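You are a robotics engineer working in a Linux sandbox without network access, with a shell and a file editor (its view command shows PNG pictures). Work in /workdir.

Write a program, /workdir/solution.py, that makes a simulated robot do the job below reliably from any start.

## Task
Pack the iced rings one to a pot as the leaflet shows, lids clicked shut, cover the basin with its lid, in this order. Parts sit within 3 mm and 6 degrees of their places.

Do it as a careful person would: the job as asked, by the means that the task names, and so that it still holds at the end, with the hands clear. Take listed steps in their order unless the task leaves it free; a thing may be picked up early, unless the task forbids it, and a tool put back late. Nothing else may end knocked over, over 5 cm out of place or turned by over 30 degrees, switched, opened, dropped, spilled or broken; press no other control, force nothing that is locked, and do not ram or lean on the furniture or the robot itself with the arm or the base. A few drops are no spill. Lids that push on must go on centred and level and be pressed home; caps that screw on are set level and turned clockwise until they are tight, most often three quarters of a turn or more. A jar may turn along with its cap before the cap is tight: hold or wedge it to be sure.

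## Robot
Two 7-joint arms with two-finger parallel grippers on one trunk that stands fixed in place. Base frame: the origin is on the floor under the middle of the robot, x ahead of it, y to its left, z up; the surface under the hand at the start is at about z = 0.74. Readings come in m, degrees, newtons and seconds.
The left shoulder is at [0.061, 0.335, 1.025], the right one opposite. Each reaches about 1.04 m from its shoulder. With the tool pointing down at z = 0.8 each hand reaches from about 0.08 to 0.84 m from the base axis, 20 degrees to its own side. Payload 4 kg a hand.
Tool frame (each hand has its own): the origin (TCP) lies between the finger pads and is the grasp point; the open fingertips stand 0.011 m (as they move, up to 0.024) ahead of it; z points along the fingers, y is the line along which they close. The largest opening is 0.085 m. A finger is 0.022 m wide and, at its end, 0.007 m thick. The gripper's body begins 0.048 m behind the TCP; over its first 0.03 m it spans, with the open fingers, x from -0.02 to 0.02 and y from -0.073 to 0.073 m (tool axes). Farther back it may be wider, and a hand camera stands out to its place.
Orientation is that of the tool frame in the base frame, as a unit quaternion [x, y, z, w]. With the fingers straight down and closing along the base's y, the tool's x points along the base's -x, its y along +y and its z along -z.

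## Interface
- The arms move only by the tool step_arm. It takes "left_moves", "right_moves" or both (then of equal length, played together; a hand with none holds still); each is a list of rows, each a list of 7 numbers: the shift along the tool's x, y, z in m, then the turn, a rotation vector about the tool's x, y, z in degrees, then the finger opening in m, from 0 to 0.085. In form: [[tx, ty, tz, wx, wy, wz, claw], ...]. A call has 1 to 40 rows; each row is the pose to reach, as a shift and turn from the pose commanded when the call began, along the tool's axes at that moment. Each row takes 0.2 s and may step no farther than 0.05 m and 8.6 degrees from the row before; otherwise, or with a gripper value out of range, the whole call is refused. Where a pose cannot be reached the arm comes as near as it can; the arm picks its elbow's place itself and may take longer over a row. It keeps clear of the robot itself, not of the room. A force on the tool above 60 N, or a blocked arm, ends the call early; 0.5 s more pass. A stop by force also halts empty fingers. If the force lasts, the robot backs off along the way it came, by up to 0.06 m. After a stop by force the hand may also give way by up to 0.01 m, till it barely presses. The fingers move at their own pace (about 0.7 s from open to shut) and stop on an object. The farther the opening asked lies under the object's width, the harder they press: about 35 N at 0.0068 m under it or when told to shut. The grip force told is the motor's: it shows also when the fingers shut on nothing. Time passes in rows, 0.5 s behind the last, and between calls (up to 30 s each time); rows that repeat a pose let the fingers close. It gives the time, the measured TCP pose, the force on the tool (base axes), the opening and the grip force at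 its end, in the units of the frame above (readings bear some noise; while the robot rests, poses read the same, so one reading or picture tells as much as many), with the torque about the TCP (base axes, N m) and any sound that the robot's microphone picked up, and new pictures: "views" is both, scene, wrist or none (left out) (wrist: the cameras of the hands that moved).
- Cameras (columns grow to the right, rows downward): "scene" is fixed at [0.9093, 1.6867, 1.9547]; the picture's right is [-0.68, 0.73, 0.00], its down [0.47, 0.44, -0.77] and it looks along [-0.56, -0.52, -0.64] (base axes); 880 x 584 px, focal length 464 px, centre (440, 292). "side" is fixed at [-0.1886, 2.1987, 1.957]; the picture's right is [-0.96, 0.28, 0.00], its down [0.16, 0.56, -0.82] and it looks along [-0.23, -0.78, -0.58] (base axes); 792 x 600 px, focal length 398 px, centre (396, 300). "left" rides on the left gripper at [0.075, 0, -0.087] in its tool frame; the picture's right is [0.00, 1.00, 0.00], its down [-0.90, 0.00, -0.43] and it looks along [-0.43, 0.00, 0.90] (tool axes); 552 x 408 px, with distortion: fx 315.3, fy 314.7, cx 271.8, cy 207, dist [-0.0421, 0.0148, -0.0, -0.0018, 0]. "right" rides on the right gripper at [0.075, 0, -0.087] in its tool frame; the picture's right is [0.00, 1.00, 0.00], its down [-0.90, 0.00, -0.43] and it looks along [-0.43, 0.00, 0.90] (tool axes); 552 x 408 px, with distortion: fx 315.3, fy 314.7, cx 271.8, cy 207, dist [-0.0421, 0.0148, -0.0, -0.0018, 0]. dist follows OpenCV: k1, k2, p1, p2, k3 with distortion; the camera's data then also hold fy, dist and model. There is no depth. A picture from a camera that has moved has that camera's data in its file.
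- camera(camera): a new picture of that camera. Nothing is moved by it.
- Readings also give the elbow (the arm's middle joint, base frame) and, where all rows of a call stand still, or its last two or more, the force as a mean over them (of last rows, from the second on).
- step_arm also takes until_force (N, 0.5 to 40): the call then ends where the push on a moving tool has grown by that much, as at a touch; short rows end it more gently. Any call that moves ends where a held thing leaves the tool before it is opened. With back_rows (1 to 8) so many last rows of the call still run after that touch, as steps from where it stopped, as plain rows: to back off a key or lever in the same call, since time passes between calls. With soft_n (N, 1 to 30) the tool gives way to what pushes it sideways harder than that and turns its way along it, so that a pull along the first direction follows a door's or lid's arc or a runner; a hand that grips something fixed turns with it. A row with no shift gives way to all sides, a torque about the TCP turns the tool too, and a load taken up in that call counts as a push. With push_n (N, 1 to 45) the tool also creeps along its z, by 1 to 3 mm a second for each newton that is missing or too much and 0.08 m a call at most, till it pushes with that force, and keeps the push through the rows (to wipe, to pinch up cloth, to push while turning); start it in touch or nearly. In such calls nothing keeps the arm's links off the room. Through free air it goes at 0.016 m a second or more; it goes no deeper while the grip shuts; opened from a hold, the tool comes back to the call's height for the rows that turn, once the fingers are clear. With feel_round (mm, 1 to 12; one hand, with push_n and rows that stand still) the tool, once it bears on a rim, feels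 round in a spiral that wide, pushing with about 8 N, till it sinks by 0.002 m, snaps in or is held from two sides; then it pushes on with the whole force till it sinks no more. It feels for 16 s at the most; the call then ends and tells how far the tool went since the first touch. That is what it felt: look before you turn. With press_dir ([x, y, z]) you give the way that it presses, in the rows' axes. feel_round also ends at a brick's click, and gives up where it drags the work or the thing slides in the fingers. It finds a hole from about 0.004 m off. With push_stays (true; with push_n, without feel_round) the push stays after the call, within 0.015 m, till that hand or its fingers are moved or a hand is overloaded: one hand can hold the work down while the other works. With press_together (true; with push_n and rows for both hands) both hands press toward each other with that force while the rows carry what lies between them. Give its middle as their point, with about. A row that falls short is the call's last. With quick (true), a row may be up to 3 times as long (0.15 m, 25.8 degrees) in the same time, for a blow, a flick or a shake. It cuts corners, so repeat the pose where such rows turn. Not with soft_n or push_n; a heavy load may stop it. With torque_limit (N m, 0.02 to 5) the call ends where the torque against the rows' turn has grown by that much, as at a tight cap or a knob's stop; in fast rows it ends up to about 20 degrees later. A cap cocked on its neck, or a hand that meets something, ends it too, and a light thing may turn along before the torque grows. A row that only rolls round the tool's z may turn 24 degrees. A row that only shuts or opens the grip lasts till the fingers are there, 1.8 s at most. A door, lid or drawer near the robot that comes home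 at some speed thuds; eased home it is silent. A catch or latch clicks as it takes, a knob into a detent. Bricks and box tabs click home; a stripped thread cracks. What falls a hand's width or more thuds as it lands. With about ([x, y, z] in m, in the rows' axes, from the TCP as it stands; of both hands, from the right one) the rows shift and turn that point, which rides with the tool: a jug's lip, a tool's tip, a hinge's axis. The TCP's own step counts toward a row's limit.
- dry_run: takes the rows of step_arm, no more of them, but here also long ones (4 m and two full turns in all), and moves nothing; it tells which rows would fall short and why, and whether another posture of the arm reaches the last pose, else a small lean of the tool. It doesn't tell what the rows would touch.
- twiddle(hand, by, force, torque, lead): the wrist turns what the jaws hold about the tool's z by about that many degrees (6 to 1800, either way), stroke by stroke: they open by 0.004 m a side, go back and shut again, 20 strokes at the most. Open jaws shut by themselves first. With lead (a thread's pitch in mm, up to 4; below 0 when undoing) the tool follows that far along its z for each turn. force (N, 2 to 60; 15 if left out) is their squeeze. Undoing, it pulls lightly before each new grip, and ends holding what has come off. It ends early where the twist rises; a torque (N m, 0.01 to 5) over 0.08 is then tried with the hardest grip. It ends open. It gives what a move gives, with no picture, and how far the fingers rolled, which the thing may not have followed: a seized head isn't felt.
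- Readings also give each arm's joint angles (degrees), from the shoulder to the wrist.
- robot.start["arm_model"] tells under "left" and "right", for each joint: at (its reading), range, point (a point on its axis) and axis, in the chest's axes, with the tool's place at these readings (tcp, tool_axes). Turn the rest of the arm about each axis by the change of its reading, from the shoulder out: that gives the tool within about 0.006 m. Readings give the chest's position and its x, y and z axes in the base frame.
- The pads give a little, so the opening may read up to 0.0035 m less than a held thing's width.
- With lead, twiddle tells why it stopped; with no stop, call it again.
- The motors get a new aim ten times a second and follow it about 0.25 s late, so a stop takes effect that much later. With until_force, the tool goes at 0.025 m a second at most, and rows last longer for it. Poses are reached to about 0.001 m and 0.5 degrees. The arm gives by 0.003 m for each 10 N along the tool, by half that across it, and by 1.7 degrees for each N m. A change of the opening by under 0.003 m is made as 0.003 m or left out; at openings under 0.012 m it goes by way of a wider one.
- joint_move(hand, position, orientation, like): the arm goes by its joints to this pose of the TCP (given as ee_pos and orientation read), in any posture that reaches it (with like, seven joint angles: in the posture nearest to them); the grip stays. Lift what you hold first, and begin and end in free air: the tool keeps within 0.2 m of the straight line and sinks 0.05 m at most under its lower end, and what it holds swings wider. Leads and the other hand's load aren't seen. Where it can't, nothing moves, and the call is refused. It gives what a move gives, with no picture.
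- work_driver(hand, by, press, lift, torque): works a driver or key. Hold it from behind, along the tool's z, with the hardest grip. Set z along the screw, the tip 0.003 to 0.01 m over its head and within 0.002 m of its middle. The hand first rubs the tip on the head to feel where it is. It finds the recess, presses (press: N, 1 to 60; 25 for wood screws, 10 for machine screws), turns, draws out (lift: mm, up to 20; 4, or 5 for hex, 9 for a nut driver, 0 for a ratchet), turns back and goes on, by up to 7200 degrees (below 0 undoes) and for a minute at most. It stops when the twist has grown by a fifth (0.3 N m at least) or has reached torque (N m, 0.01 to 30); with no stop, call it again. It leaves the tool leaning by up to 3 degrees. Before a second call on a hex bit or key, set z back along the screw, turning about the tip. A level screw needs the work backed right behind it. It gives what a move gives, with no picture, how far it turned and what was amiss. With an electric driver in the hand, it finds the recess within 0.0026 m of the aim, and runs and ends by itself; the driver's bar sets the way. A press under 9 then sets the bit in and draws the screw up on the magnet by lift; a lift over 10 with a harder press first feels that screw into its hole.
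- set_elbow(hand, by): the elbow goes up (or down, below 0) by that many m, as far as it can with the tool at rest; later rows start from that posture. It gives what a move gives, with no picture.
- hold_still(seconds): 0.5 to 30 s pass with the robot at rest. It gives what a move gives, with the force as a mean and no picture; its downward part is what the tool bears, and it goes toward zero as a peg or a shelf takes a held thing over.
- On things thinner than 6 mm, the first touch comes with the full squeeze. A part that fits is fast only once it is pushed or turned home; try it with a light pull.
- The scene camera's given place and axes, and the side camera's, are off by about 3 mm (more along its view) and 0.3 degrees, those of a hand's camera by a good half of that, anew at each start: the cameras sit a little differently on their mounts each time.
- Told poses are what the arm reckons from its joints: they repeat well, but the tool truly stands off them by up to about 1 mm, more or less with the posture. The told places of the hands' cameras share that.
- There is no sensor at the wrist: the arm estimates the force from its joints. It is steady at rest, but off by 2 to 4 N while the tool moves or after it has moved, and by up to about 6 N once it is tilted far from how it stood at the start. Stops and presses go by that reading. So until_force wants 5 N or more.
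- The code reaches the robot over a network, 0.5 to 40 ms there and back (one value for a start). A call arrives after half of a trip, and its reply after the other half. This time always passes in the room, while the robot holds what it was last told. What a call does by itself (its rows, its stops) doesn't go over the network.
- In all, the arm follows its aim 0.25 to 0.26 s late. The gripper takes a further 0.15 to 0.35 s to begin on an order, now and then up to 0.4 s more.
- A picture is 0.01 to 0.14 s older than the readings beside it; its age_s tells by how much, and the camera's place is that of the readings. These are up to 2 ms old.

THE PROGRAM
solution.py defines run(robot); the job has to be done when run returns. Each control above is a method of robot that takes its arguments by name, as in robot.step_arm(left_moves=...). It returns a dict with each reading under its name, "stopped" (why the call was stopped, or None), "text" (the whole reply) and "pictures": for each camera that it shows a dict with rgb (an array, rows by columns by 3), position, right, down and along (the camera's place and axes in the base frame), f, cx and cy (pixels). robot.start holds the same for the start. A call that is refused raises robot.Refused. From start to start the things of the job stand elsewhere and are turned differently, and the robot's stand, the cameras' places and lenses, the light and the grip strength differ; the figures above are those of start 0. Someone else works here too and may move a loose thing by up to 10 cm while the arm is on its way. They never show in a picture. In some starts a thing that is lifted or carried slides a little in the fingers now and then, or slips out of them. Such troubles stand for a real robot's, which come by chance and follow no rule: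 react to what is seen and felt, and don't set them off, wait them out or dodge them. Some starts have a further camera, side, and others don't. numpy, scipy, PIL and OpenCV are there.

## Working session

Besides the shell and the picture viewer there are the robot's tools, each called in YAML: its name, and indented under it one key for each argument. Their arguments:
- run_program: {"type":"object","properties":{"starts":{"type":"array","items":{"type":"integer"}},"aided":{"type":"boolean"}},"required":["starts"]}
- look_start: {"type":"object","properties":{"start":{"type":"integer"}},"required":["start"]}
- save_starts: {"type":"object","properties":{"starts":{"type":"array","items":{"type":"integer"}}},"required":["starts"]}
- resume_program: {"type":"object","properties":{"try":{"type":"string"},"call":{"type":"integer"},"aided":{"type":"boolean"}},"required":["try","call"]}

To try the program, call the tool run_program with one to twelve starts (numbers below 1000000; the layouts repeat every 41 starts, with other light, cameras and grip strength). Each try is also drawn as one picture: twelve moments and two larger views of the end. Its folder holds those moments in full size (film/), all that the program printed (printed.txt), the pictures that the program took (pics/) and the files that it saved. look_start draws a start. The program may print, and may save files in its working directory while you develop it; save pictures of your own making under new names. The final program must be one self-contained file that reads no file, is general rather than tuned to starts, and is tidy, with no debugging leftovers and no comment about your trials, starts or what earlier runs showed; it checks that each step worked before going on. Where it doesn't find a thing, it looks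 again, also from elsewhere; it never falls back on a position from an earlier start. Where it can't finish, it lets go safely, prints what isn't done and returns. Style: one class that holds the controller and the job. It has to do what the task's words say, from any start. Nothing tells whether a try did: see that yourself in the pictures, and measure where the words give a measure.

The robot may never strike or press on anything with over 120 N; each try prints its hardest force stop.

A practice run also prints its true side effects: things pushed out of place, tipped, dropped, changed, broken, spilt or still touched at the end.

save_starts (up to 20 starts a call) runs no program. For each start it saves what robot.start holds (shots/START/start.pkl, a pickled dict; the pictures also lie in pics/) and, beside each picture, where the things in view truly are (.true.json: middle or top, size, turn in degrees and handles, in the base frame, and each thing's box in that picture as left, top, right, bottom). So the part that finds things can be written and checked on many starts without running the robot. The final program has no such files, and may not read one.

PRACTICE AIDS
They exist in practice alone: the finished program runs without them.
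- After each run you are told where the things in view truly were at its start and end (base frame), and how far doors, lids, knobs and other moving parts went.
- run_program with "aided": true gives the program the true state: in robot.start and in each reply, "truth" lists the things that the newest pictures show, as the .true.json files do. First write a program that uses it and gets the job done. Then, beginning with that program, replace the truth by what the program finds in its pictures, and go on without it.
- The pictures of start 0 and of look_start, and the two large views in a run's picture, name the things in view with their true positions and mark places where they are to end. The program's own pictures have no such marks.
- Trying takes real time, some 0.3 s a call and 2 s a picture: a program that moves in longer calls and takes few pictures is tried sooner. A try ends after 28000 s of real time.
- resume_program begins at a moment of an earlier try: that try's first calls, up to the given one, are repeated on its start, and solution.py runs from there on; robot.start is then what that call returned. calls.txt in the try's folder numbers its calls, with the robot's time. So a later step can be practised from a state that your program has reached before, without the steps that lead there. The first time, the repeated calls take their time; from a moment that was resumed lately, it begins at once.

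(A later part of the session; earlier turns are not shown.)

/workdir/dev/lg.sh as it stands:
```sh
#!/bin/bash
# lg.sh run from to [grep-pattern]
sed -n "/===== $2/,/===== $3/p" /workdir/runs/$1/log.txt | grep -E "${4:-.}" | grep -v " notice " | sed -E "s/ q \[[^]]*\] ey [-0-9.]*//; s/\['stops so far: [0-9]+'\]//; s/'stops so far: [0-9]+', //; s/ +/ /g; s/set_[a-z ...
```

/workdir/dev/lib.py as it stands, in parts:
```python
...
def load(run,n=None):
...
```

View /workdir/runs/018_start23/film.png

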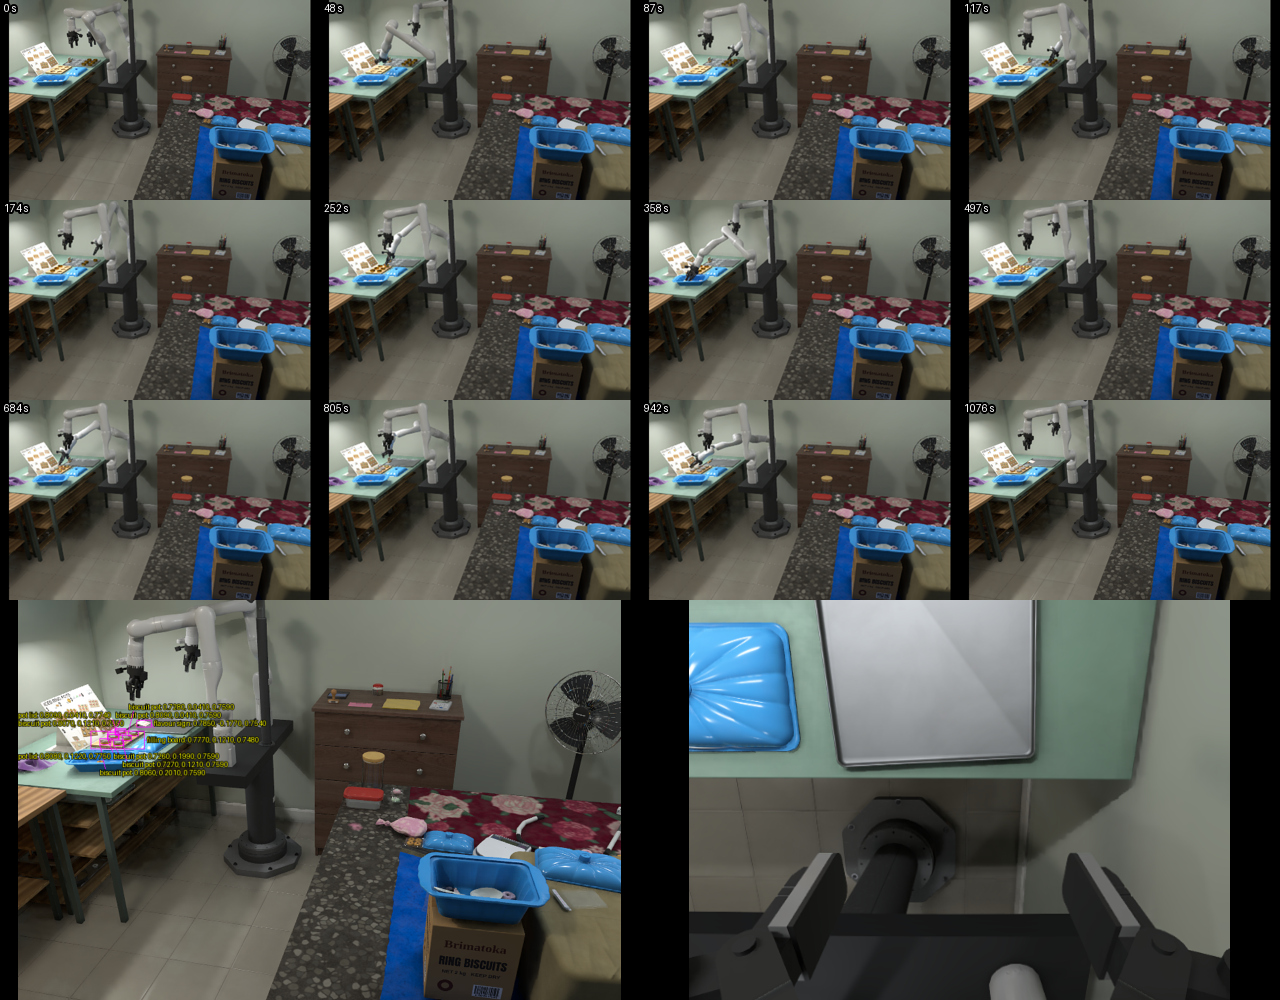

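```bash
cd /workdir; for r in 018_start23 018_start1 018_start2; do echo $r; grep -E "=====.*shut|snap|press n14" runs/$r/log.txt | sed -E "s/ q \[([^]]*)\] ey [-0-9.]*//; s/ +/ /g; s/stops so far: [0-9]+//; s/stopped in row//; s/the commanded pose.*'\]//" | cut -c1-200; done; W=210 dev/lg.sh 018_start23 "set the sign" "clear the hands" | head -40
```

```text
018_start23
===== shut pot 1 394
 529.5 r set_lid>bring>release n4 p [0.8012 0.1993 0.7924] y31 pi42 e [0.1 0. 0. ] 0.0 F [0.5, 1.2, 0.1] w 0.0707 0.1 ['heard: snap']
 539.3 r set_lid>press n14 p [0.7988 0.1974 0.8077] y31 pi45 e [ 0.2 -0.6 -2. ] 2.6 F [-1.5, 0.9, 3.0] w 0.0 29.7 ['', ' 14 (right hand): the arm was blocked; 
 555.5 r set_lid>press n14 p [0.7841 0.1862 0.8087] y36 pi35 e [-0.3 -0.4 -2. ] 2.2 F [-1.7, 0.2, 2.2] w 0.0 30.3 ['', ' 14 (right hand): the arm was blocked; 
 569.9 r set_lid>press n14 p [0.7821 0.1861 0.8071] y36 pi35 e [-2.4 0.2 -3.7] 2.3 F [-2.9, -0.7, 25.0] w 0.0 30.1 ['']
===== shut pot 2 461
 601.4 r set_lid>bring>release n4 p [0.804 0.1195 0.792 ] y30 pi36 e [ 0. -0.2 -1. ] 0.5 F [1.0, 0.8, 0.0] w 0.0707 0.1 ['heard: snap', '']
 611.2 r set_lid>press n14 p [0.8034 0.1187 0.8086] y31 pi39 e [ 1.2 0.2 -1.8] 2.5 F [-1.0, 0.8, 1.7] w 0.0 30.2 ['', ' 14 (right hand): the arm was blocked; 
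 625.1 r set_lid>press n14 p [0.8027 0.1194 0.8089] y31 pi35 e [ 0.3 -0.1 -1.7] 2.4 F [-1.4, 0.9, 2.0] w 0.0 29.8 ['', ' 14 (right hand): the arm was blocked; 
 639.3 r set_lid>press n14 p [0.804 0.1192 0.8087] y31 pi35 e [ 0.2 0. -2.2] 2.5 F [-0.3, 1.0, 3.2] w 0.0 29.5 ['', ' 14 (right hand): the arm was blocked; 
 658.4 r set_lid>press n14 p [0.8036 0.1202 0.8079] y31 pi35 e [ 0.4 -0.2 -2.5] 2.1 F [-1.1, 1.3, 24.3] w 0.0 30.0 ['']
===== shut pot 3 535
 697.3 r set_lid>press n14 p [0.8038 0.0388 0.8063] y31 pi38 e [-0.5 0.1 -4. ] 2.2 F [-2.6, 1.0, 25.0] w 0.0 30.1 ['heard: snap', '']
===== shut pot 4 567
 739.2 r set_lid>press n14 p [0.7216 0.1963 0.8063] y41 pi39 e [-0.2 0.2 -4.2] 2.3 F [-3.0, -0.3, 24.8] w 0.0 30.2 ['heard: snap', '']
===== shut pot 5 600
 781.4 r set_lid>press n14 p [0.7217 0.1183 0.8064] y31 pi38 e [-0.5 -0.8 -4. ] 1.8 F [-1.9, 0.3, 24.9] w 0.0 30.2 ['heard: snap', '']
===== shut pot 6 632
 828.3 r set_lid>bring>release n4 p [0.7252 0.0397 0.7914] y31 pi36 e [-0.2 0. -1.1] 0.1 F [-0.5, 0.7, 0.6] w 0.07 0.1 ['heard: snap', '']
 837.7 r set_lid>press n14 p [0.7232 0.0384 0.8076] y31 pi38 e [-0.7 -0.7 -2.8] 2.0 F [-3.6, -3.2, 25.6] w 0.0 30.2 ['']
018_start1
===== shut pot 1 401
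 559.8 r set_lid>press n14 p [0.753 0.1387 0.8072] y39 pi38 e [ 0.3 0. -3.2] 1.9 F [1.9, -1.6, 24.5] w 0.0 22.1 ['heard: snap']
===== shut pot 2 441
 624.1 r set_lid>bring>release n4 p [0.7532 0.0611 0.7923] y19 pi36 e [-0.1 0. -0.2] 0.0 F [2.6, -0.5, 0.3] w 0.0707 0.0 ['heard: snap']
 633.5 r set_lid>press n14 p [0.7513 0.0607 0.8086] y19 pi38 e [ 0.3 0.1 -1.6] 2.0 F [2.6, -2.0, 24.6] w 0.0 22.1 
===== shut pot 3 498
 664.4 r set_lid>bring>release n4 p [ 0.7513 -0.0218 0.7922] y28 pi36 e [-0.1 -0. -0.4] 0.4 F [3.7, -1.1, 2.0] w 0.0707 0.2 ['heard: snap']
 673.8 r set_lid>press n14 p [ 0.7496 -0.0219 0.8084] y29 pi38 e [-0. 0.4 -2. ] 1.8 F [2.0, -0.6, 23.9] w 0.0 22.3 
===== shut pot 4 531
 706.3 r set_lid>bring>release n4 p [0.6753 0.1407 0.7922] y39 pi36 e [ 0.2 -0.3 -0.9] 0.0 F [3.2, -1.7, 0.9] w 0.0705 0.0 ['heard: snap']
 715.8 r set_lid>press n14 p [0.6738 0.1401 0.8083] y39 pi38 e [ 0.6 0.5 -1.8] 2.1 F [2.3, -1.8, 24.9] w 0.0 22.3 
===== shut pot 5 564
 758.8 r set_lid>press n14 p [0.6715 0.0598 0.8071] y39 pi38 e [ 0.3 -0.1 -3.2] 1.9 F [2.5, -0.5, 23.9] w 0.0 22.1 ['heard: snap']
===== shut pot 6 597
 788.5 r set_lid>bring>release n4 p [ 0.6712 -0.0176 0.7918] y29 pi36 e [-0.1 0.2 -0.7] 0.6 F [2.7, -0.5, 0.4] w 0.0707 0.1 ['heard: snap']
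 797.9 r set_lid>press n14 p [ 0.6695 -0.0185 0.8083] y29 pi37 e [-0. -0.2 -1.9] 1.5 F [0.2, -2.3, 24.5] w 0.0 21.7 
018_start2
===== shut pot 1 433
 596.6 r set_lid>bring>release n4 p [0.6942 0.0686 0.7925] y34 pi36 e [-0. -0. 0.] 0.0 F [-0.3, 0.4, 2.5] w 0.0699 0.0 ['heard: snap']
 605.9 r set_lid>press n14 p [0.6913 0.0671 0.8071] y34 pi38 e [-0.6 -0.3 -3.2] 1.7 F [-1.5, 0.4, 24.3] w 0.0 16.8 
===== shut pot 2 472
 696.9 r set_lid>press n14 p [ 0.6965 -0.0123 0.8063] y14 pi38 e [-0.6 -0.2 -4.1] 1.6 F [-3.1, 1.5, 25.3] w 0.0 17.1 ['heard: snap']
===== shut pot 3 536
 729.1 r set_lid>bring>release n4 p [ 0.7042 -0.0916 0.7916] y33 pi36 e [ 0.1 -0.1 -0.9] 0.0 F [1.1, 2.2, 2.3] w 0.0707 0.0 ['heard: snap']
 738.5 r set_lid>press n14 p [ 0.7017 -0.0931 0.8074] y33 pi38 e [-0.3 -0.2 -3.1] 1.6 F [-1.7, 0.7, 24.6] w 0.0 17.3 
===== shut pot 4 568
 768.6 r set_lid>bring>release n4 p [0.6158 0.0636 0.7919] y34 pi36 e [ 0. 0.1 -0.1] 0.0 F [0.1, 2.2, 3.9] w 0.0703 0.0 ['heard: snap']
 777.9 r set_lid>press n14 p [0.6123 0.0616 0.8071] y34 pi38 e [-0.4 -0. -3.3] 1.6 F [-3.9, -0.2, 25.4] w 0.0 16.7 
===== shut pot 5 600
 819.1 r set_lid>press n14 p [ 0.6171 -0.0181 0.8061] y33 pi37 e [-0.1 -0.1 -4.5] 1.6 F [-1.1, 0.6, 24.8] w 0.0 17.3 ['heard: snap']
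===== shut pot 6 632
 848.5 r set_lid>bring>release n4 p [ 0.6242 -0.0965 0.7913] y34 pi36 e [-0.2 0.1 -0.9] 0.3 F [-1.3, 1.3, 2.1] w 0.0703 0.1 ['heard: snap']
 857.8 r set_lid>press n14 p [ 0.6222 -0.0981 0.8074] y34 pi37 e [-0.3 -0.5 -2.9] 1.5 F [-4.0, 0.7, 24.8] w 0.0 17.1 
===== set the sign up 674
 844.8 r take_sign>overlook>travel n14 p [ 0.7348 -0.1785 0.8643] y3 pi45 e [-0.5 -0.1 0.5] 0.2 F [-0.5, 0.8, -0.8] w 0.0848 0.0 
 view 125
 fit SIGN spot ok sup 1.00 sh 1.00 [ 0.8175 -0.1747 0.8042] y3.0 d [-0.7 -1.5 0.2] err [2.5 0.3] top 0.804 tilt 6
 plan right sign [ 0.818 -0.175] yaw 3 pitch 52 clear 20.0 t 0.0
 847.0 r take_sign>travel n8 p [ 0.8114 -0.1753 0.8483] y3 pi52 e [-0.1 -0.3 0.3] 0.2 F [-0.5, 2.2, 1.0] w 0.0848 0.0 
 849.1 r take_sign>take>lower n8 p [ 0.8114 -0.1749 0.8346] y3 pi52 e [-0.1 0.1 -0. ] 0.2 F [-0.1, 2.4, 0.2] w 0.0848 0.0 
 view 126
 fit SIGN take ok sup 0.84 sh 1.00 [ 0.8178 -0.1749 0.804 ] y3.1 d [ 0.3 -0.2 0. ] err [2.8 0.1] top 0.804 tilt 6
 852.8 r take_sign>take>lower n15 p [ 0.8124 -0.1754 0.7931] y3 pi52 e [ 0.5 -0.2 0.5] 0.4 F [-0.2, 0.2, 1.6] w 0.0848 0.1 
 854.3 r take_sign>take n3 p [ 0.8123 -0.1753 0.7921] y3 pi52 e [ 0.2 -0. -0.7] 0.3 F [-0.3, 0.9, 1.4] w 0.07 9.6 
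 855.8 r take_sign>rise n5 p [ 0.8122 -0.1753 0.8176] y3 pi52 e [ 0. -0. 0.1] 0.1 F [-1.6, 1.2, -0.5] w 0.07 9.6 
 859.9 r travel n18 p [0.7892 0.1227 0.8653] y1 pi52 e [ 0.5 0.3 -0.8] 0.5 F [-1.0, 0.3, 1.1] w 0.07 9.8 
 view 127
 fit BOARD still_there ok sup 1.00 sh 0.53 [0.7767 0.1212 0.757 ] y1.0 d [0.5 0.1 0. ] err [-0.3 0.2] top 0.757 tilt 0
 862.1 r travel n8 p [0.849 0.1222 0.8656] y1 pi52 e [-0.1 -0.3 -0.5] 0.4 F [-1.5, 1.6, -0.4] w 0.07 9.8 
 866.8 r aim_sign>lower n20 p [0.8542 0.1223 0.8085] y1 pi52 e [ 0.1 -0.3 -0.6] 0.4 F [-0.8, 1.1, 0.2] w 0.07 9.3 
 view 128
 fit SIGN_TOP aim_sign NO sup 0.25 sh 1.00 [0.8596 0.127 0.8213] y1.0 d [-0.2 4.6 0.9] err [2.6 4. ] top 0.82 tilt 6
 fit SLOT_ALONE aim_sign NO sup 0.00 sh 0.58 [0.7767 0.1212 0.757 ] y1.0 d [0. 0. 0.] 
 868.1 r set_sign n4 p [0.849 0.1228 0.8077] y1 pi52 e [-0.1 0.3 -0.4] 0.3 F [-0.9, 1.9, 1.2] w 0.07 9.2 
 870.6 r lower n17 p [0.8497 0.1227 0.8053] y1 pi52 e [ 0.6 0.2 13.2] 0.2 F [-0.2, 1.1, 1.4] w 0.07 9.8 ["stopped in row 10 (right hand): the force on the tool changed by as much as was asked; the commanded pos
 871.9 r rise n4 p [0.8496 0.1222 0.8131] y1 pi52 e [-0.1 -0.5 -0.2] 0.1 F [0.5, 0.2, -0.9] w 0.07 9.3 
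 873.8 r aim_sign>lower n7 p [0.8539 0.123 0.8083] y1 pi52 e [-0.2 0.4 -0.8] 0.3 F [-0.8, 0.7, 1.1] w 0.07 10.0 
 view 129
 fit SIGN_TOP aim_sign ok sup 0.75 sh 1.00 [0.8572 0.1228 0.8309] y1.1 d [-2.2 -0.3 10.7] err [ 0.2 -0.2] top 0.82 tilt 7
 fit SLOT_ALONE aim_sign NO sup 0.44 sh 0.52 [0.7778 0.1179 0.757 ] y1.2 d [ 1. -3.4 0. ] 
 875.3 r set_sign n4 p [0.8532 0.1231 0.805 ] y1 pi53 e [1.8 0.4 7.6] 0.7 F [1.2, -0.4, 6.6] w 0.07 10.3 
 877.6 r lower n24 p [0.8517 0.1231 0.8047] y1 pi52 e [ 0.3 0.4 23.3] 0.2 F [0.1, 0.4, 1.4] w 0.07 9.6 ["stopped in row 9 (right hand): the force on the tool changed by as much as was asked; the commanded pose 
 879.0 r rise n4 p [0.8514 0.1233 0.8123] y1 pi52 e [-0.3 0.2 -0.4] 0.1 F [-0.2, 1.7, 1.2] w 0.07 9.6 
 881.3 r aim_sign>lower n9 p [0.857 0.1231 0.8046] y1 pi53 e [0.6 0.3 6.2] 0.3 F [-0.8, 0.4, 6.5] w 0.07 9.9 
 view 130
 fit SIGN_TOP aim_sign ok sup 0.75 sh 1.00 [0.86 0.1234 0.8274] y0.9 d [-0.3 0.5 0.2] err [-0. 0.4] top 0.817 tilt 6
 fit SLOT_ALONE aim_sign ok sup 0.52 sh 1.00 [0.7762 0.1205 0.757 ] y1.3 d [-0.6 -0.7 0. ] 
 882.7 r set_sign n4 p [0.8522 0.1232 0.803 ] y2 pi53 e [1.7 1.3 5.8] 0.7 F [0.2, 1.0, 11.2] w 0.07 10.2 
 885.9 r lower n23 p [0.849 0.1211 0.7898] y2 pi52 e [-1.5 -0.8 8.6] 0.4 F [-0.4, 1.4, 0.5] w 0.07 9.8 ["stopped in row 13 (right hand): the force on the tool changed by as much as was asked; the commanded pose
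 887.2 r rise n4 p [0.8488 0.1199 0.7979] y2 pi51 e [-0.2 -1.2 0.1] 0.5 F [-1.4, 1.3, 0.0] w 0.07 9.9 
 888.9 r aim_sign>lower n6 p [0.8557 0.1214 0.7977] y1 pi52 e [-0.4 -0.6 -0.5] 0.6 F [-1.0, 0.6, 1.2] w 0.07 9.4 
 view 131
 fit SIGN_TOP aim_sign NO sup 0.07 sh 1.00 [0.8628 0.122 0.8179] y1.0 d [ 3.9 0.2 -2.6] err [ 5.8 -0. ] top 0.824 tilt 13
```

```bash
cd /workdir; cat > dev/track.py <<'E'
import sys,glob,pickle,numpy as np
run,name=sys.argv[1:3]; last=None
for f in sorted(glob.glob(f'/workdir/runs/{run}/v*.pkl')):
    d=pickle.load(open(f,'rb')); t=d['state'].get('truth') or []; t=t['things'] if isinstance(t,dict) else t
    c=sorted((tuple(x['centre']),x['tilt'],x['yaw']) for x in t if x['name']==name)
    if c and c!=last: print(f[-7:-4],d['state']['time_s'],d['step'],d['who'][-25:],c); last=c
E
python3 dev/track.py 018_start23 "flavour sign" | head -8; python3 dev/track.py 018_start23 "wide blue lid"; python3 dev/track.py 018_start23 "shallow blue basin"; cat dev/see.py; W=210 dev/lg.sh 018_start23 "shut pot 6" "set the sign" | head -14; python3 dev/see.py 018_start23 115-118 125 126 128 150
```

```text
001 18.4 find the board eady>find>overlook>travel [((0.813, -0.175, 0.774), 0, -87.0)]
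118 801.3 shut pot 6 g>inspect>overlook>travel [((0.815, -0.175, 0.774), 6, -87.0)]
127 859.9 set the sign up set_sign>travel [((0.792, 0.123, 0.847), 6, -89.0)]
128 866.8 set the sign up set_sign>aim_sign>lower [((0.857, 0.123, 0.79), 6, -89.0)]
129 873.8 set the sign up set_sign>aim_sign>lower [((0.857, 0.123, 0.79), 7, -89.0)]
130 881.3 set the sign up set_sign>aim_sign>lower [((0.86, 0.123, 0.787), 6, -89.0)]
131 888.9 set the sign up set_sign>aim_sign>lower [((0.857, 0.122, 0.795), 13, -90.0)]
132 896.5 set the sign up set_sign>aim_sign>lower [((0.857, 0.122, 0.795), 13, -89.0)]
006 45.0 check the left camera calibrate>overlook>travel [((0.559, 0.135, 0.764), 0, -90.0)]
006 45.0 check the left camera calibrate>overlook>travel [((0.639, 0.484, 0.769), 0, 105.0)]
exec(open('/workdir/dev/lib.py').read())
ims=[]; run=None
for a in sys.argv[1:]:
    if 'start' in a: run=a; continue
    lo,_,hi=a.partition('-')
    for n in range(int(lo),int(hi or lo)+1):
        P,w=load(run,n); ims.append(draw(P,w,[],mask=bool(os.environ.get('M'))))
sheet(ims,cols=4 if len(ims)>6 else 3)
===== shut pot 6 632
 plan right lid [ 0.79 -0.087] yaw 40 pitch 30 clear 4.7 t 0.1
 788.6 r bring>carry>fetch>travel n14 p [ 0.7879 -0.0885 0.8483] y40 pi30 e [ 0. -0.3 0.3] 0.4 F [-1.6, 1.3, -0.3] w 0.0707 0.2 
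 view 116
 793.1 r bring>carry>fetch>take>lower n19 p [ 0.788 -0.0881 0.7943] y40 pi30 e [-0.1 0.2 0.3] 0.1 F [-0.4, 0.7, 0.7] w 0.0707 0.2 
 view 117
 fit LID take ok sup 0.98 sh 1.00 [ 0.7903 -0.0868 0.76 ] y-0.0 d [0.4 0. 0. ] 
 795.3 r bring>carry>fetch>take>lower n11 p [ 0.7893 -0.0881 0.7812] y40 pi30 e [ 0.8 0.2 11.2] 0.5 F [-1.9, 0.7, 1.9] w 0.0707 0.2 ["stopped in row 8 (right hand): the force on the tool changed by as much as w
!!!! RuntimeError('something is in the way at the lid')
 796.8 r recover n3 p [ 0.7884 -0.0891 0.7807] y40 pi30 e [-0.9 -1. -0.5] 0.6 F [-2.1, 0.4, 1.2] w 0.0808 0.1 
 798.7 r recover>travel n7 p [ 0.7886 -0.089 0.8477] y40 pi30 e [-0.3 -0.5 -0.3] 0.3 F [-1.4, 0.6, -0.1] w 0.0808 0.0 
 801.3 r bring>inspect>overlook>travel n10 p [0.6766 0.0129 0.8481] y30 pi33 e [-0.3 -0. 0.1] 0.3 F [-0.8, 1.5, 0.0] w 0.0852 0.1 
 view 118
 fit BOARD still_there ok sup 1.00 sh 0.45 [0.7762 0.1208 0.757 ] y1.0 d [-0.4 -0.2 0. ] err [-0.8 -0.2] top 0.757 tilt 0
```

View /workdir/v/a.png

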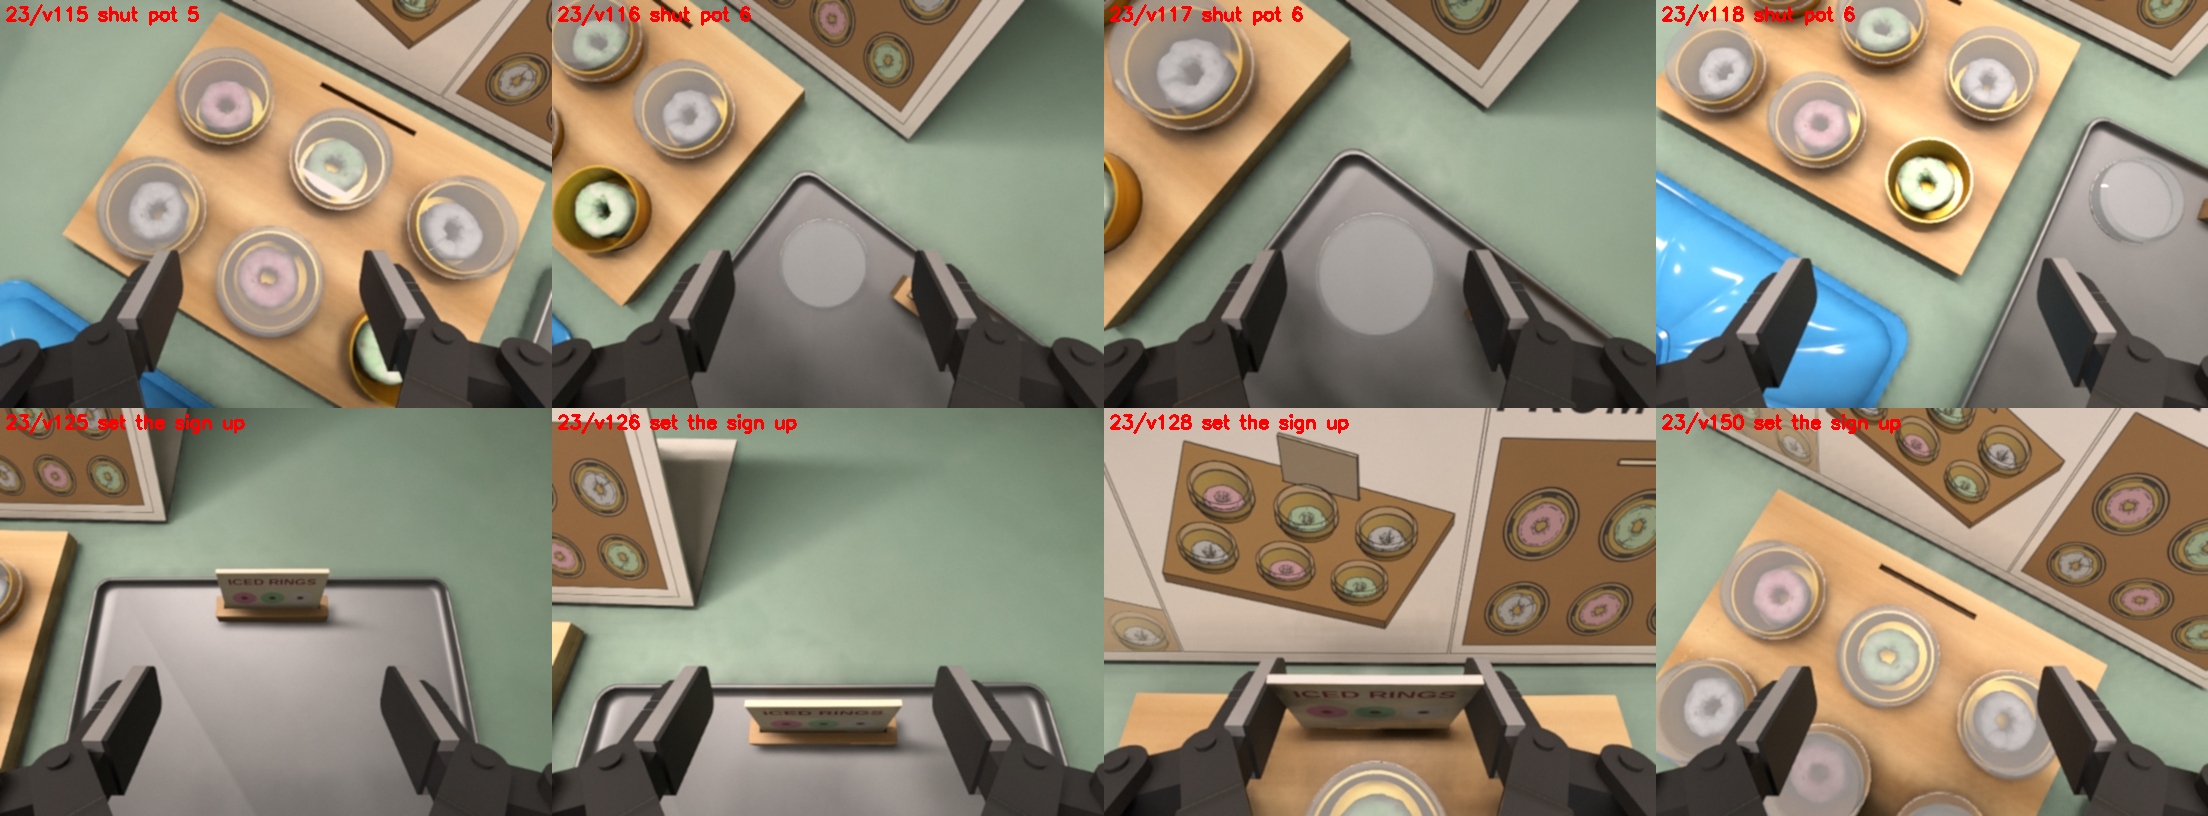

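```bash
cd /workdir; for r in 018_start1 018_start2; do sed -n "/===== shut pot 2/,/===== shut pot 3/p" runs/$r/log.txt | sed -E "s/ q \[[^]]*\] ey [-0-9.]*//; s/ +/ /g; s/set_[a-z]+>bring>carry>//" | cut -c1-150 | awk '/take>lower/{n++} n<3' | grep -vE "recover|inspect|still_there|see_pot" | head -42; done
```

```text
===== shut pot 2 441
 plan right lid [ 0.635 -0.178] yaw 30 pitch 36 clear 8.2 t 0.0
 567.9 r fetch>travel n19 p [ 0.6319 -0.1785 0.8477] y30 pi36 e [-0.5 0.6 -0.3] 0.1 F [3.0, -0.4, 1.7] w 0.0707 0.0 
 view 87
 fit LID notice ok sup 0.88 sh 0.31 [ 0.6367 -0.2634 0.76 ] y-0.0 d [-1.6 -0.4 0. ] err [ 0.7 -0.4] top 0.76 tilt 0
 fit LID notice ok sup 1.00 sh 1.00 [ 0.635 -0.177 0.76 ] y-0.0 d [-0.1 0.5 0. ] err [2. 0.] top 0.76 tilt 0
 fit LID notice ok sup 0.79 sh 1.00 [ 0.7132 -0.1743 0.76 ] y-0.0 d [-1. 0.2 0. ] 
 fit LID notice NO sup 0.45 sh 0.94 [ 0.6481 -0.0971 0.756 ] y-0.0 d [2.5 5.4 0. ] 
 fit LID notice ok sup 0.50 sh 0.77 [ 0.6091 -0.0987 0.756 ] y-0.0 d [-3.5 -0.7 0. ] 
 plan right lid [ 0.635 -0.177] yaw 30 pitch 36 clear 7.7 t 0.0
 569.6 r fetch>travel n5 p [ 0.6319 -0.1785 0.8477] y30 pi36 e [-0.4 0.1 -0.3] 0.1 F [3.0, -0.4, 1.6] w 0.0707 0.0 
 view 88
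 fit LID notice ok sup 0.88 sh 0.31 [ 0.6368 -0.2634 0.76 ] y-0.0 d [-1.5 -0.3 0. ] err [ 0.8 -0.4] top 0.76 tilt 0
 fit LID notice ok sup 1.00 sh 1.00 [ 0.635 -0.177 0.76 ] y-0.0 d [ 0. -0. 0.] err [2. 0.] top 0.76 tilt 0
 fit LID notice ok sup 0.81 sh 1.00 [ 0.7133 -0.1743 0.76 ] y-0.0 d [0. 0. 0.] 
 fit LID notice NO sup 0.42 sh 0.77 [ 0.61 -0.0982 0.756 ] y-0.0 d [0.8 0.5 0. ] 
 fit LID notice NO sup 0.42 sh 1.00 [ 0.6776 -0.0965 0.756 ] y-0.0 d [-0.9 4. 0. ] 
 fit LID notice NO sup 0.46 sh 0.92 [ 0.6475 -0.0974 0.756 ] y-0.0 d [0.5 3. 0. ] 
 fit LID notice NO sup 0.42 sh 0.77 [ 0.61 -0.0982 0.756 ] y-0.0 d [-1. 0.8 0. ] 
 574.2 r fetch>take>lower n19 p [ 0.6326 -0.1784 0.7943] y30 pi36 e [0.3 0.2 0.5] 0.1 F [4.2, -1.0, 1.1] w 0.0707 0.1 
 view 89
 fit LID take NO sup 0.13 sh 1.00 [ 0.6318 -0.1805 0.76 ] y-0.0 d [-3.2 -3.5 0. ] 
!!!! RuntimeError('the lid is not where it was')
 view 90
 fit LID_ON_POT seated NO sup 0.33 sh 1.00 [0.758 0.0633 0.783 ] y-1.4 d [2.9 1.4 0. ] 
 plan right lid [ 0.635 -0.177] yaw 30 pitch 36 clear 7.7 t 0.1
 584.0 r fetch>travel n13 p [ 0.6317 -0.1784 0.848 ] y30 pi36 e [-0.6 0.2 0. ] 0.4 F [3.3, -0.7, 1.2] w 0.0705 0.1 
 view 91
 fit LID notice ok sup 0.87 sh 0.29 [ 0.6369 -0.2636 0.76 ] y-0.0 d [-1.4 -0.5 0. ] err [ 0.9 -0.6] top 0.76 tilt 0
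 fit LID notice ok sup 0.79 sh 1.00 [ 0.7134 -0.1744 0.76 ] y-0.0 d [ 0.2 -0.1 0. ] 
 fit LID notice ok sup 0.52 sh 1.00 [ 0.6769 -0.0971 0.756 ] y-0.0 d [-4.6 0.4 0. ] 
 fit LID notice ok sup 0.88 sh 0.46 [ 0.5642 -0.1928 0.76 ] y-0.0 d [-4.9 -0.8 0. ] err [5.2 3.2] top 0.76 tilt 0
!!!! RuntimeError('the lid is not where it was')
 view 92
 fit LID_ON_POT seated NO sup 0.33 sh 1.00 [0.7581 0.0633 0.783 ] y-1.4 d [3. 1.5 0. ] 
 594.8 r fetch>gather>find_again>find>overlook>travel n21 p [ 0.5374 -0.2629 1.1081] y0 pi26 e [0.2 0. 0.4] 0.2 F [2.6, -0.3, 0.5] w 0.0853 0.0 
 view 93
 fit TRAY spot ok sup 0.71 sh 1.00 [ 0.613 -0.2654 0.7547] y2.0 d [-1.4 -1. 4.7] 
 598.4 r fetch>gather>overlook>travel n13 p [ 0.6073 -0.2642 0.9077] y0 pi25 e [-0.9 -0.5 0.1] 0.2 F [0.3, 0.0, 1.8] w 0.0853 0.0 
 view 94
 fit LID notice ok sup 1.00 sh 1.00 [ 0.641 -0.3485 0.76 ] y-0.0 d [ 0.5 -2.3 0. ] 
 fit LID notice ok sup 0.94 sh 1.00 [ 0.7197 -0.3457 0.76 ] y-0.0 d [ 2.7 -2.5 0. ] 
===== shut pot 2 472
 614.7 r park>travel n23 p [ 0.4601 -0.2203 1.0898] y0 pi10 e [ 0.1 -0.3 -0.2] 0.2 F [0.7, 2.2, 0.9] w 0.0703 0.1 
 plan right lid [ 0.67 -0.354] yaw -0 pitch 36 clear 14.0 t 0.1
 629.6 r fetch>travel n18 p [ 0.6677 -0.354 0.8478] y0 pi36 e [ 0.6 0.3 -0.2] 0.3 F [-0.8, 1.9, 1.7] w 0.0703 0.0 
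 view 91
 fit LID notice ok sup 1.00 sh 0.31 [ 0.6642 -0.44 0.76 ] y-0.0 d [ 0.5 -0.4 0. ] 
 fit LID notice ok sup 0.92 sh 1.00 [ 0.6712 -0.3545 0.76 ] y-0.0 d [ 1. -0.2 0. ] 
 fit LID notice ok sup 0.88 sh 0.48 [ 0.6779 -0.2688 0.76 ] y-0.0 d [ 0.5 -0.3 0. ] 
 fit LID notice ok sup 0.88 sh 0.48 [ 0.6779 -0.2688 0.76 ] y-0.0 d [0.2 1.5 0. ] 
 fit LID notice ok sup 1.00 sh 0.31 [ 0.6642 -0.44 0.76 ] y-0.0 d [-1.6 -1.8 0. ] 
 634.4 r fetch>take>lower n19 p [ 0.6687 -0.354 0.7943] y0 pi36 e [0.7 0.5 0.5] 0.4 F [0.3, 1.7, 3.4] w 0.0703 0.0 
 view 92
 fit LID take NO sup 0.00 sh 1.00 [ 0.6712 -0.3545 0.76 ] y-0.0 d [0. 0. 0.] 
!!!! RuntimeError('the lid is not where it was')
 view 93
 fit LID_ON_POT seated NO sup 0.33 sh 1.00 [ 0.7045 -0.0092 0.783 ] y3.5 d [3.1 1.5 0. ] 
 plan right lid [ 0.671 -0.354] yaw -0 pitch 36 clear 13.8 t 0.1
 645.6 r fetch>travel n17 p [ 0.6682 -0.3543 0.848 ] y0 pi36 e [0.2 0.2 0. ] 0.3 F [0.9, 1.5, 1.5] w 0.0703 0.0 
 view 94
 fit LID notice ok sup 1.00 sh 0.31 [ 0.6638 -0.4401 0.76 ] y-0.0 d [ 0.1 -0.4 0. ] 
 fit LID notice ok sup 0.88 sh 0.46 [ 0.6777 -0.2685 0.76 ] y-0.0 d [ 0.3 -0. 0. ] 
 fit LID notice ok sup 0.73 sh 0.58 [ 0.6125 -0.3295 0.76 ] y-0.0 d [-3.2 -0.5 0. ] 
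 fit LID notice ok sup 0.88 sh 0.46 [ 0.6777 -0.2685 0.76 ] y-0.0 d [0.5 0.4 0. ] 
 fit LID notice ok sup 1.00 sh 0.31 [ 0.6638 -0.4401 0.76 ] y-0.0 d [0.1 1.4 0. ] 
!!!! RuntimeError('the lid is not where it was')
 view 95
 fit LID_ON_POT seated NO sup 0.33 sh 1.00 [ 0.7044 -0.0089 0.783 ] y3.5 d [3.1 1.4 0. ] 
 657.3 r fetch>gather>find_again>find>overlook>travel n21 p [ 0.4927 -0.3461 1.1081] y0 pi26 e [ 0.7 -0.2 0.4] 0.4 F [0.7, 2.2, 1.0] w 0.0851 0.1 
 view 96
 fit TRAY spot ok sup 0.82 sh 1.00 [ 0.5674 -0.348 0.756 ] y-4.8 d [-1.7 0.9 6. ] 
 660.8 r fetch>gather>overlook>travel n13 p [ 0.5619 -0.3525 0.9071] y-0 pi25 e [-0.6 -0.4 -0.5] 0.2 F [2.4, 0.9, 1.6] w 0.0851 0.0 
 view 97
 fit LID notice ok sup 1.00 sh 1.00 [ 0.612 -0.3306 0.76 ] y-0.0 d [0.8 0.5 0. ] 
 fit LID notice ok sup 0.75 sh 1.00 [ 0.5992 -0.262 0.76 ] y-0.0 d [1.4 1.6 0. ] err [-0.8 0. ] top 0.76 tilt 0
 fit LID notice ok sup 0.94 sh 1.00 [ 0.6637 -0.4395 0.76 ] y-0.0 d [ 2.9 -1.9 0. ] 
 fit LID notice ok sup 1.00 sh 0.96 [ 0.5851 -0.4329 0.76 ] y-0.0 d [-0.6 -2.8 0. ] 
 fit LID notice ok sup 0.85 sh 1.00 [ 0.6775 -0.2684 0.76 ] y-0.0 d [3.2 2.7 0. ] 
 plan right lid [ 0.585 -0.433] yaw -20 pitch 36 clear 6.9 t 0.1
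 663.6 r fetch>travel n9 p [ 0.5816 -0.4323 0.8476] y-20 pi36 e [-0.6 -0.5 -0.4] 0.2 F [1.6, 2.3, 0.2] w 0.0703 0.1 
 view 98
 fit LID notice ok sup 0.79 sh 1.00 [ 0.6633 -0.4398 0.76 ] y-0.0 d [-0.3 -0.3 0. ] 
 fit LID notice ok sup 0.98 sh 1.00 [ 0.5852 -0.4334 0.76 ] y-0.0 d [ 0.1 -0.5 0. ] 
```

```bash
cd /workdir; W=190 dev/lg.sh 018_start1 "cover the basin" "clear the hands" | head -36;  W=190 dev/lg.sh 018_start2 "cover the basin" "clear the hands" "!!|fit|set_cover>lower|l lower|take n"| head -40
```

```text
===== cover the basin 654
 842.5 r find_again>find>overlook>travel>park>travel n25 p [ 0.46 -0.2197 1.0903] y-0 pi10 e [-0. 0.3 0.3] 0.1 F [1.1, 0.1, 0.2] w 0.0853 0.0 
 844.6 l find_again>find>overlook>travel n8 p [0.4987 0.4081 1.1081] y0 pi26 e [-0.2 0.3 0.4] 0.2 F [-0.2, 2.3, -0.7] w 0.0853 0.1 
 view 130
 fit BASIN spot ok sup 1.00 sh 1.00 [0.5749 0.4077 0.7966] y69.8 d [ 0.3 -0.1 0.2] 
 849.6 l find_again>find>overlook>travel n19 p [0.4346 0.0342 1.1073] y0 pi25 e [ 0.9 -0.2 -0.4] 0.1 F [-1.2, 3.7, -0.5] w 0.0853 0.0 
 view 131
 fit COVER spot ok sup 1.00 sh 1.00 [0.5089 0.0337 0.7443] y89.9 d [-0.5 -0.7 -0.1] 
 plan left basin lid [0.509 0.034] yaw -0 pitch 24 clear 20.0 t 0.1
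 853.3 l travel n12 p [0.5049 0.0339 0.9202] y0 pi24 e [-0.4 0.2 -0.2] 0.2 F [0.4, 3.0, -1.6] w 0.0452 0.0 
 view 132
 fit COVER still_there ok sup 1.00 sh 0.76 [0.5094 0.0338 0.7444] y90.0 d [0.5 0. 0. ] 
 859.9 l take>lower n29 p [0.5058 0.0337 0.8254] y0 pi24 e [-0. -0.1 0. ] 0.2 F [0.6, 2.4, 0.0] w 0.0452 0.0 
 view 133
 fit COVER take ok sup 1.00 sh 0.61 [0.5095 0.0341 0.7444] y90.0 d [0.1 0.3 0. ] 
 862.7 l take>lower n11 p [0.5056 0.0341 0.8 ] y0 pi24 e [-0.3 0. -0.4] 0.2 F [0.0, 2.2, -0.6] w 0.0452 0.1 
 864.9 l take n3 p [0.5056 0.034 0.8008] y-0 pi24 e [-0.2 -0.1 0.6] 0.1 F [0.1, 2.8, 1.7] w 0.0265 25.7 
 870.1 l travel n23 p [0.572 0.409 0.8786] y-20 pi24 e [ 0.7 -0. -0.2] 0.0 F [-0.8, 1.3, -1.7] w 0.0265 24.9 
 view 134
 872.1 l peer_past>travel n7 p [0.5526 0.4693 0.8979] y-20 pi24 e [ 0.6 0.3 -0.7] 0.1 F [-0.1, 2.5, -1.6] w 0.0265 25.4 
 view 135
 fit COVER set_cover NO sup 0.19 sh 0.62 [0.555 0.4607 0.8404] y-108.9 d [-1.3 -7.4 -1.1] 
 fit BASIN still_there ok sup 1.00 sh 0.52 [0.5744 0.4076 0.7964] y69.7 d [-0.5 -0.1 0. ] 
 874.1 l travel n7 p [0.5704 0.409 0.8791] y-20 pi24 e [-0.4 0. 0.3] 0.1 F [-1.0, 1.4, -2.2] w 0.0265 24.6 
 876.5 l lower n9 p [0.5711 0.4092 0.863 ] y-20 pi24 e [ 0.3 0.2 -0.3] 0.1 F [0.5, 0.8, -2.0] w 0.0265 25.1 
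 879.5 l lower n15 p [0.5711 0.409 0.8518] y-21 pi24 e [0.3 0. 2.5] 0.4 F [0.6, 2.7, 0.8] w 0.0265 25.9 ["stopped in row 12 (left hand): the force on the tool changed by as much as was asked
!!!! RuntimeError('the basin lid does not sink into its seat')
 884.2 l recover>travel n21 p [0.5067 0.0345 0.8803] y0 pi24 e [1.1 0.5 1.5] 0.5 F [-0.1, 2.1, -1.8] w 0.0265 25.1 
 889.9 l recover>lower n25 p [0.5061 0.0339 0.8018] y0 pi24 e [ 0.5 -0.1 1. ] 0.4 F [-0.1, 2.4, -0.8] w 0.0265 25.7 
 891.2 l recover>release n4 p [0.5061 0.034 0.8018] y0 pi24 e [0. 0.1 0. ] 0.0 F [-0.1, 2.5, -0.2] w 0.0452 0.1 
 893.2 l recover>release>rise n7 p [0.5067 0.0334 0.8473] y0 pi24 e [ 0.6 -0.5 0.5] 0.0 F [0.0, 1.7, -0.7] w 0.0452 0.0 
 view 136
 894.7 l recover>travel n5 p [0.5064 0.0337 0.848 ] y0 pi24 e [ 0.1 -0. 0. ] 0.0 F [-0.2, 2.2, -0.6] w 0.0452 0.1 
 899.7 l find_again>find>overlook>travel n22 p [0.499 0.4079 1.1074] y-0 pi25 e [ 0.3 0.3 -0.3] 0.3 F [0.0, 1.6, -1.2] w 0.0853 0.1 
 view 137
 fit BASIN spot ok sup 1.00 sh 1.00 [0.5745 0.4075 0.7964] y69.8 d [ 0.1 -0.1 0. ] 
 fit BASIN spot ok sup 1.00 sh 1.00 [0.4791 0.3513 0.7967] y89.4 d [0. 1.2 0.3] 
 fit COVER spot ok sup 1.00 sh 1.00 [ 0.4577 -0.0145 0.7449] y89.9 d [ 0.1 -0.5 0.5] 
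 fit COVER still_there ok sup 1.00 sh 0.76 [ 0.4583 -0.0142 0.7444] y89.9 d [0.6 0.2 0. ] 
 fit COVER take ok sup 1.00 sh 0.63 [ 0.4581 -0.0142 0.7444] y89.9 d [-0.1 0.1 0. ] 
 923.0 l take n3 p [ 0.4545 -0.0126 0.8009] y-15 pi24 e [-0.1 0.9 0.6] 0.2 F [0.0, 0.5, 1.6] w 0.0255 21.4 
 fit COVER set_cover NO sup 0.26 sh 0.58 [0.4622 0.4158 0.8407] y-90.4 d [ 2.4 4.2 -0.8] 
 fit BASIN still_there ok sup 1.00 sh 0.39 [0.4792 0.3513 0.7964] y89.4 d [0.1 0. 0. ] 
 934.4 l lower n9 p [0.4754 0.352 0.8633] y-16 pi24 e [-0.1 -0.5 -0.1] 0.1 F [-1.1, -1.0, -2.8] w 0.0255 21.2 
 937.2 l lower n15 p [0.4756 0.3521 0.8516] y-16 pi24 e [ 0.1 -0.4 2.2] 0.1 F [-1.4, 0.9, -0.1] w 0.0255 21.3 ["stopped in row 12 (left hand): the force on the tool changed by as much as was
!!!! RuntimeError('the basin lid does not sink into its seat')
 fit BASIN spot ok sup 1.00 sh 1.00 [0.4797 0.3516 0.7962] y89.4 d [ 0.5 0.2 -0.2] 
 fit COVER spot ok sup 1.00 sh 1.00 [ 0.4583 -0.0131 0.7455] y90.3 d [-0. -0.3 1.1] 
 fit COVER still_there ok sup 1.00 sh 0.83 [ 0.4587 -0.0132 0.7444] y90.4 d [0.5 1.1 0. ] 
 fit COVER take ok sup 0.95 sh 0.75 [ 0.4588 -0.0129 0.7444] y90.4 d [0.5 1.4 0. ] 
 977.1 l take n3 p [ 0.4568 -0.0124 0.8002] y-15 pi16 e [ 0.1 -0.2 0.4] 0.2 F [-1.6, 0.7, 2.1] w 0.0255 23.8 
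 fit COVER set_cover ok sup 0.80 sh 0.58 [0.465 0.3554 0.8422] y-91.2 d [5.2 4. 0.3] 
 fit BASIN still_there NO sup 0.00 sh 0.00 [0.4797 0.3516 0.7964] y89.4 d [0. 0. 0.] 
!!!! RuntimeError('the basin is not where it was')
 fit BASIN spot ok sup 1.00 sh 1.00 [0.4795 0.3515 0.7964] y89.4 d [-0.2 -0. -0. ] 
 fit COVER spot ok sup 1.00 sh 1.00 [ 0.4587 -0.0132 0.7454] y90.4 d [ 0.4 -0.4 1. ] 
 fit COVER still_there ok sup 0.97 sh 0.76 [ 0.46 -0.0133 0.7444] y90.4 d [1.8 0.9 0. ] 
 fit COVER take ok sup 1.00 sh 0.62 [ 0.4599 -0.0135 0.7444] y90.4 d [1.6 0.8 0. ] 
1024.3 l take n3 p [ 0.4573 -0.011 0.8007] y-45 pi24 e [-0. -0.1 0.3] 0.1 F [-0.9, 1.2, 2.7] w 0.0255 23.7 
 fit COVER set_cover ok sup 0.52 sh 0.55 [0.4337 0.3851 0.8399] y-91.2 d [-5.9 -6.2 -2.1] 
 fit BASIN still_there ok sup 1.00 sh 0.24 [0.48 0.3515 0.7964] y89.3 d [ 0.4 -0.1 0. ] 
1035.6 l lower n9 p [0.487 0.3613 0.8651] y-45 pi22 e [0.1 0.3 0.2] 0.2 F [-1.3, -0.1, -0.2] w 0.0255 23.4 
1037.9 l lower n16 p [0.4873 0.3616 0.861 ] y-45 pi22 e [ 0.4 0.6 10.1] 0.9 F [-0.9, 0.0, 2.3] w 0.0255 23.9 ["stopped in row 9 (left hand): the force on the tool changed by as much as was a
!!!! RuntimeError('the basin lid does not sink into its seat')
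 fit BASIN spot ok sup 1.00 sh 1.00 [0.4797 0.3511 0.7963] y89.5 d [-0.3 -0.3 -0.1] 
 fit COVER spot ok sup 1.00 sh 1.00 [ 0.4606 -0.0106 0.7452] y90.6 d [-0.6 0.7 0.8] 
 fit COVER still_there ok sup 1.00 sh 0.76 [ 0.4612 -0.0103 0.7444] y90.6 d [2.9 3.9 0. ] 
 fit COVER take ok sup 1.00 sh 0.71 [ 0.461 -0.0106 0.7444] y90.6 d [2.7 3.7 0. ] 
1078.4 l take n3 p [ 0.4575 -0.0101 0.8006] y1 pi24 e [0.1 0.4 0.4] 0.1 F [-0.8, -0.2, 2.7] w 0.0262 26.5 
 fit COVER set_cover NO sup 0.45 sh 0.61 [0.4246 0.4096 0.8434] y-92.3 d [-1.2 11.6 1.8] 
 fit BASIN still_there ok sup 0.96 sh 0.48 [0.4797 0.3512 0.7964] y89.5 d [-0. 0.1 0. ] 
1089.8 l lower n9 p [0.4766 0.3513 0.8637] y-1 pi24 e [0.4 0. 0.6] 0.1 F [-1.5, 0.1, -1.1] w 0.0262 25.8 
1093.2 l lower n16 p [0.4765 0.3517 0.8518] y-1 pi24 e [0.3 0.4 2.7] 0.1 F [-1.0, 1.1, -0.5] w 0.0262 26.2 ["stopped in row 14 (left hand): the force on the tool changed by as much as was as
!!!! RuntimeError('the basin lid does not sink into its seat')
 fit BASIN spot ok sup 1.00 sh 1.00 [0.4798 0.3512 0.7964] y89.4 d [ 0.1 -0. -0. ] 
 fit COVER spot ok sup 1.00 sh 1.00 [ 0.4614 -0.01 0.7454] y90.6 d [ 0.1 -0.3 1. ] 
```

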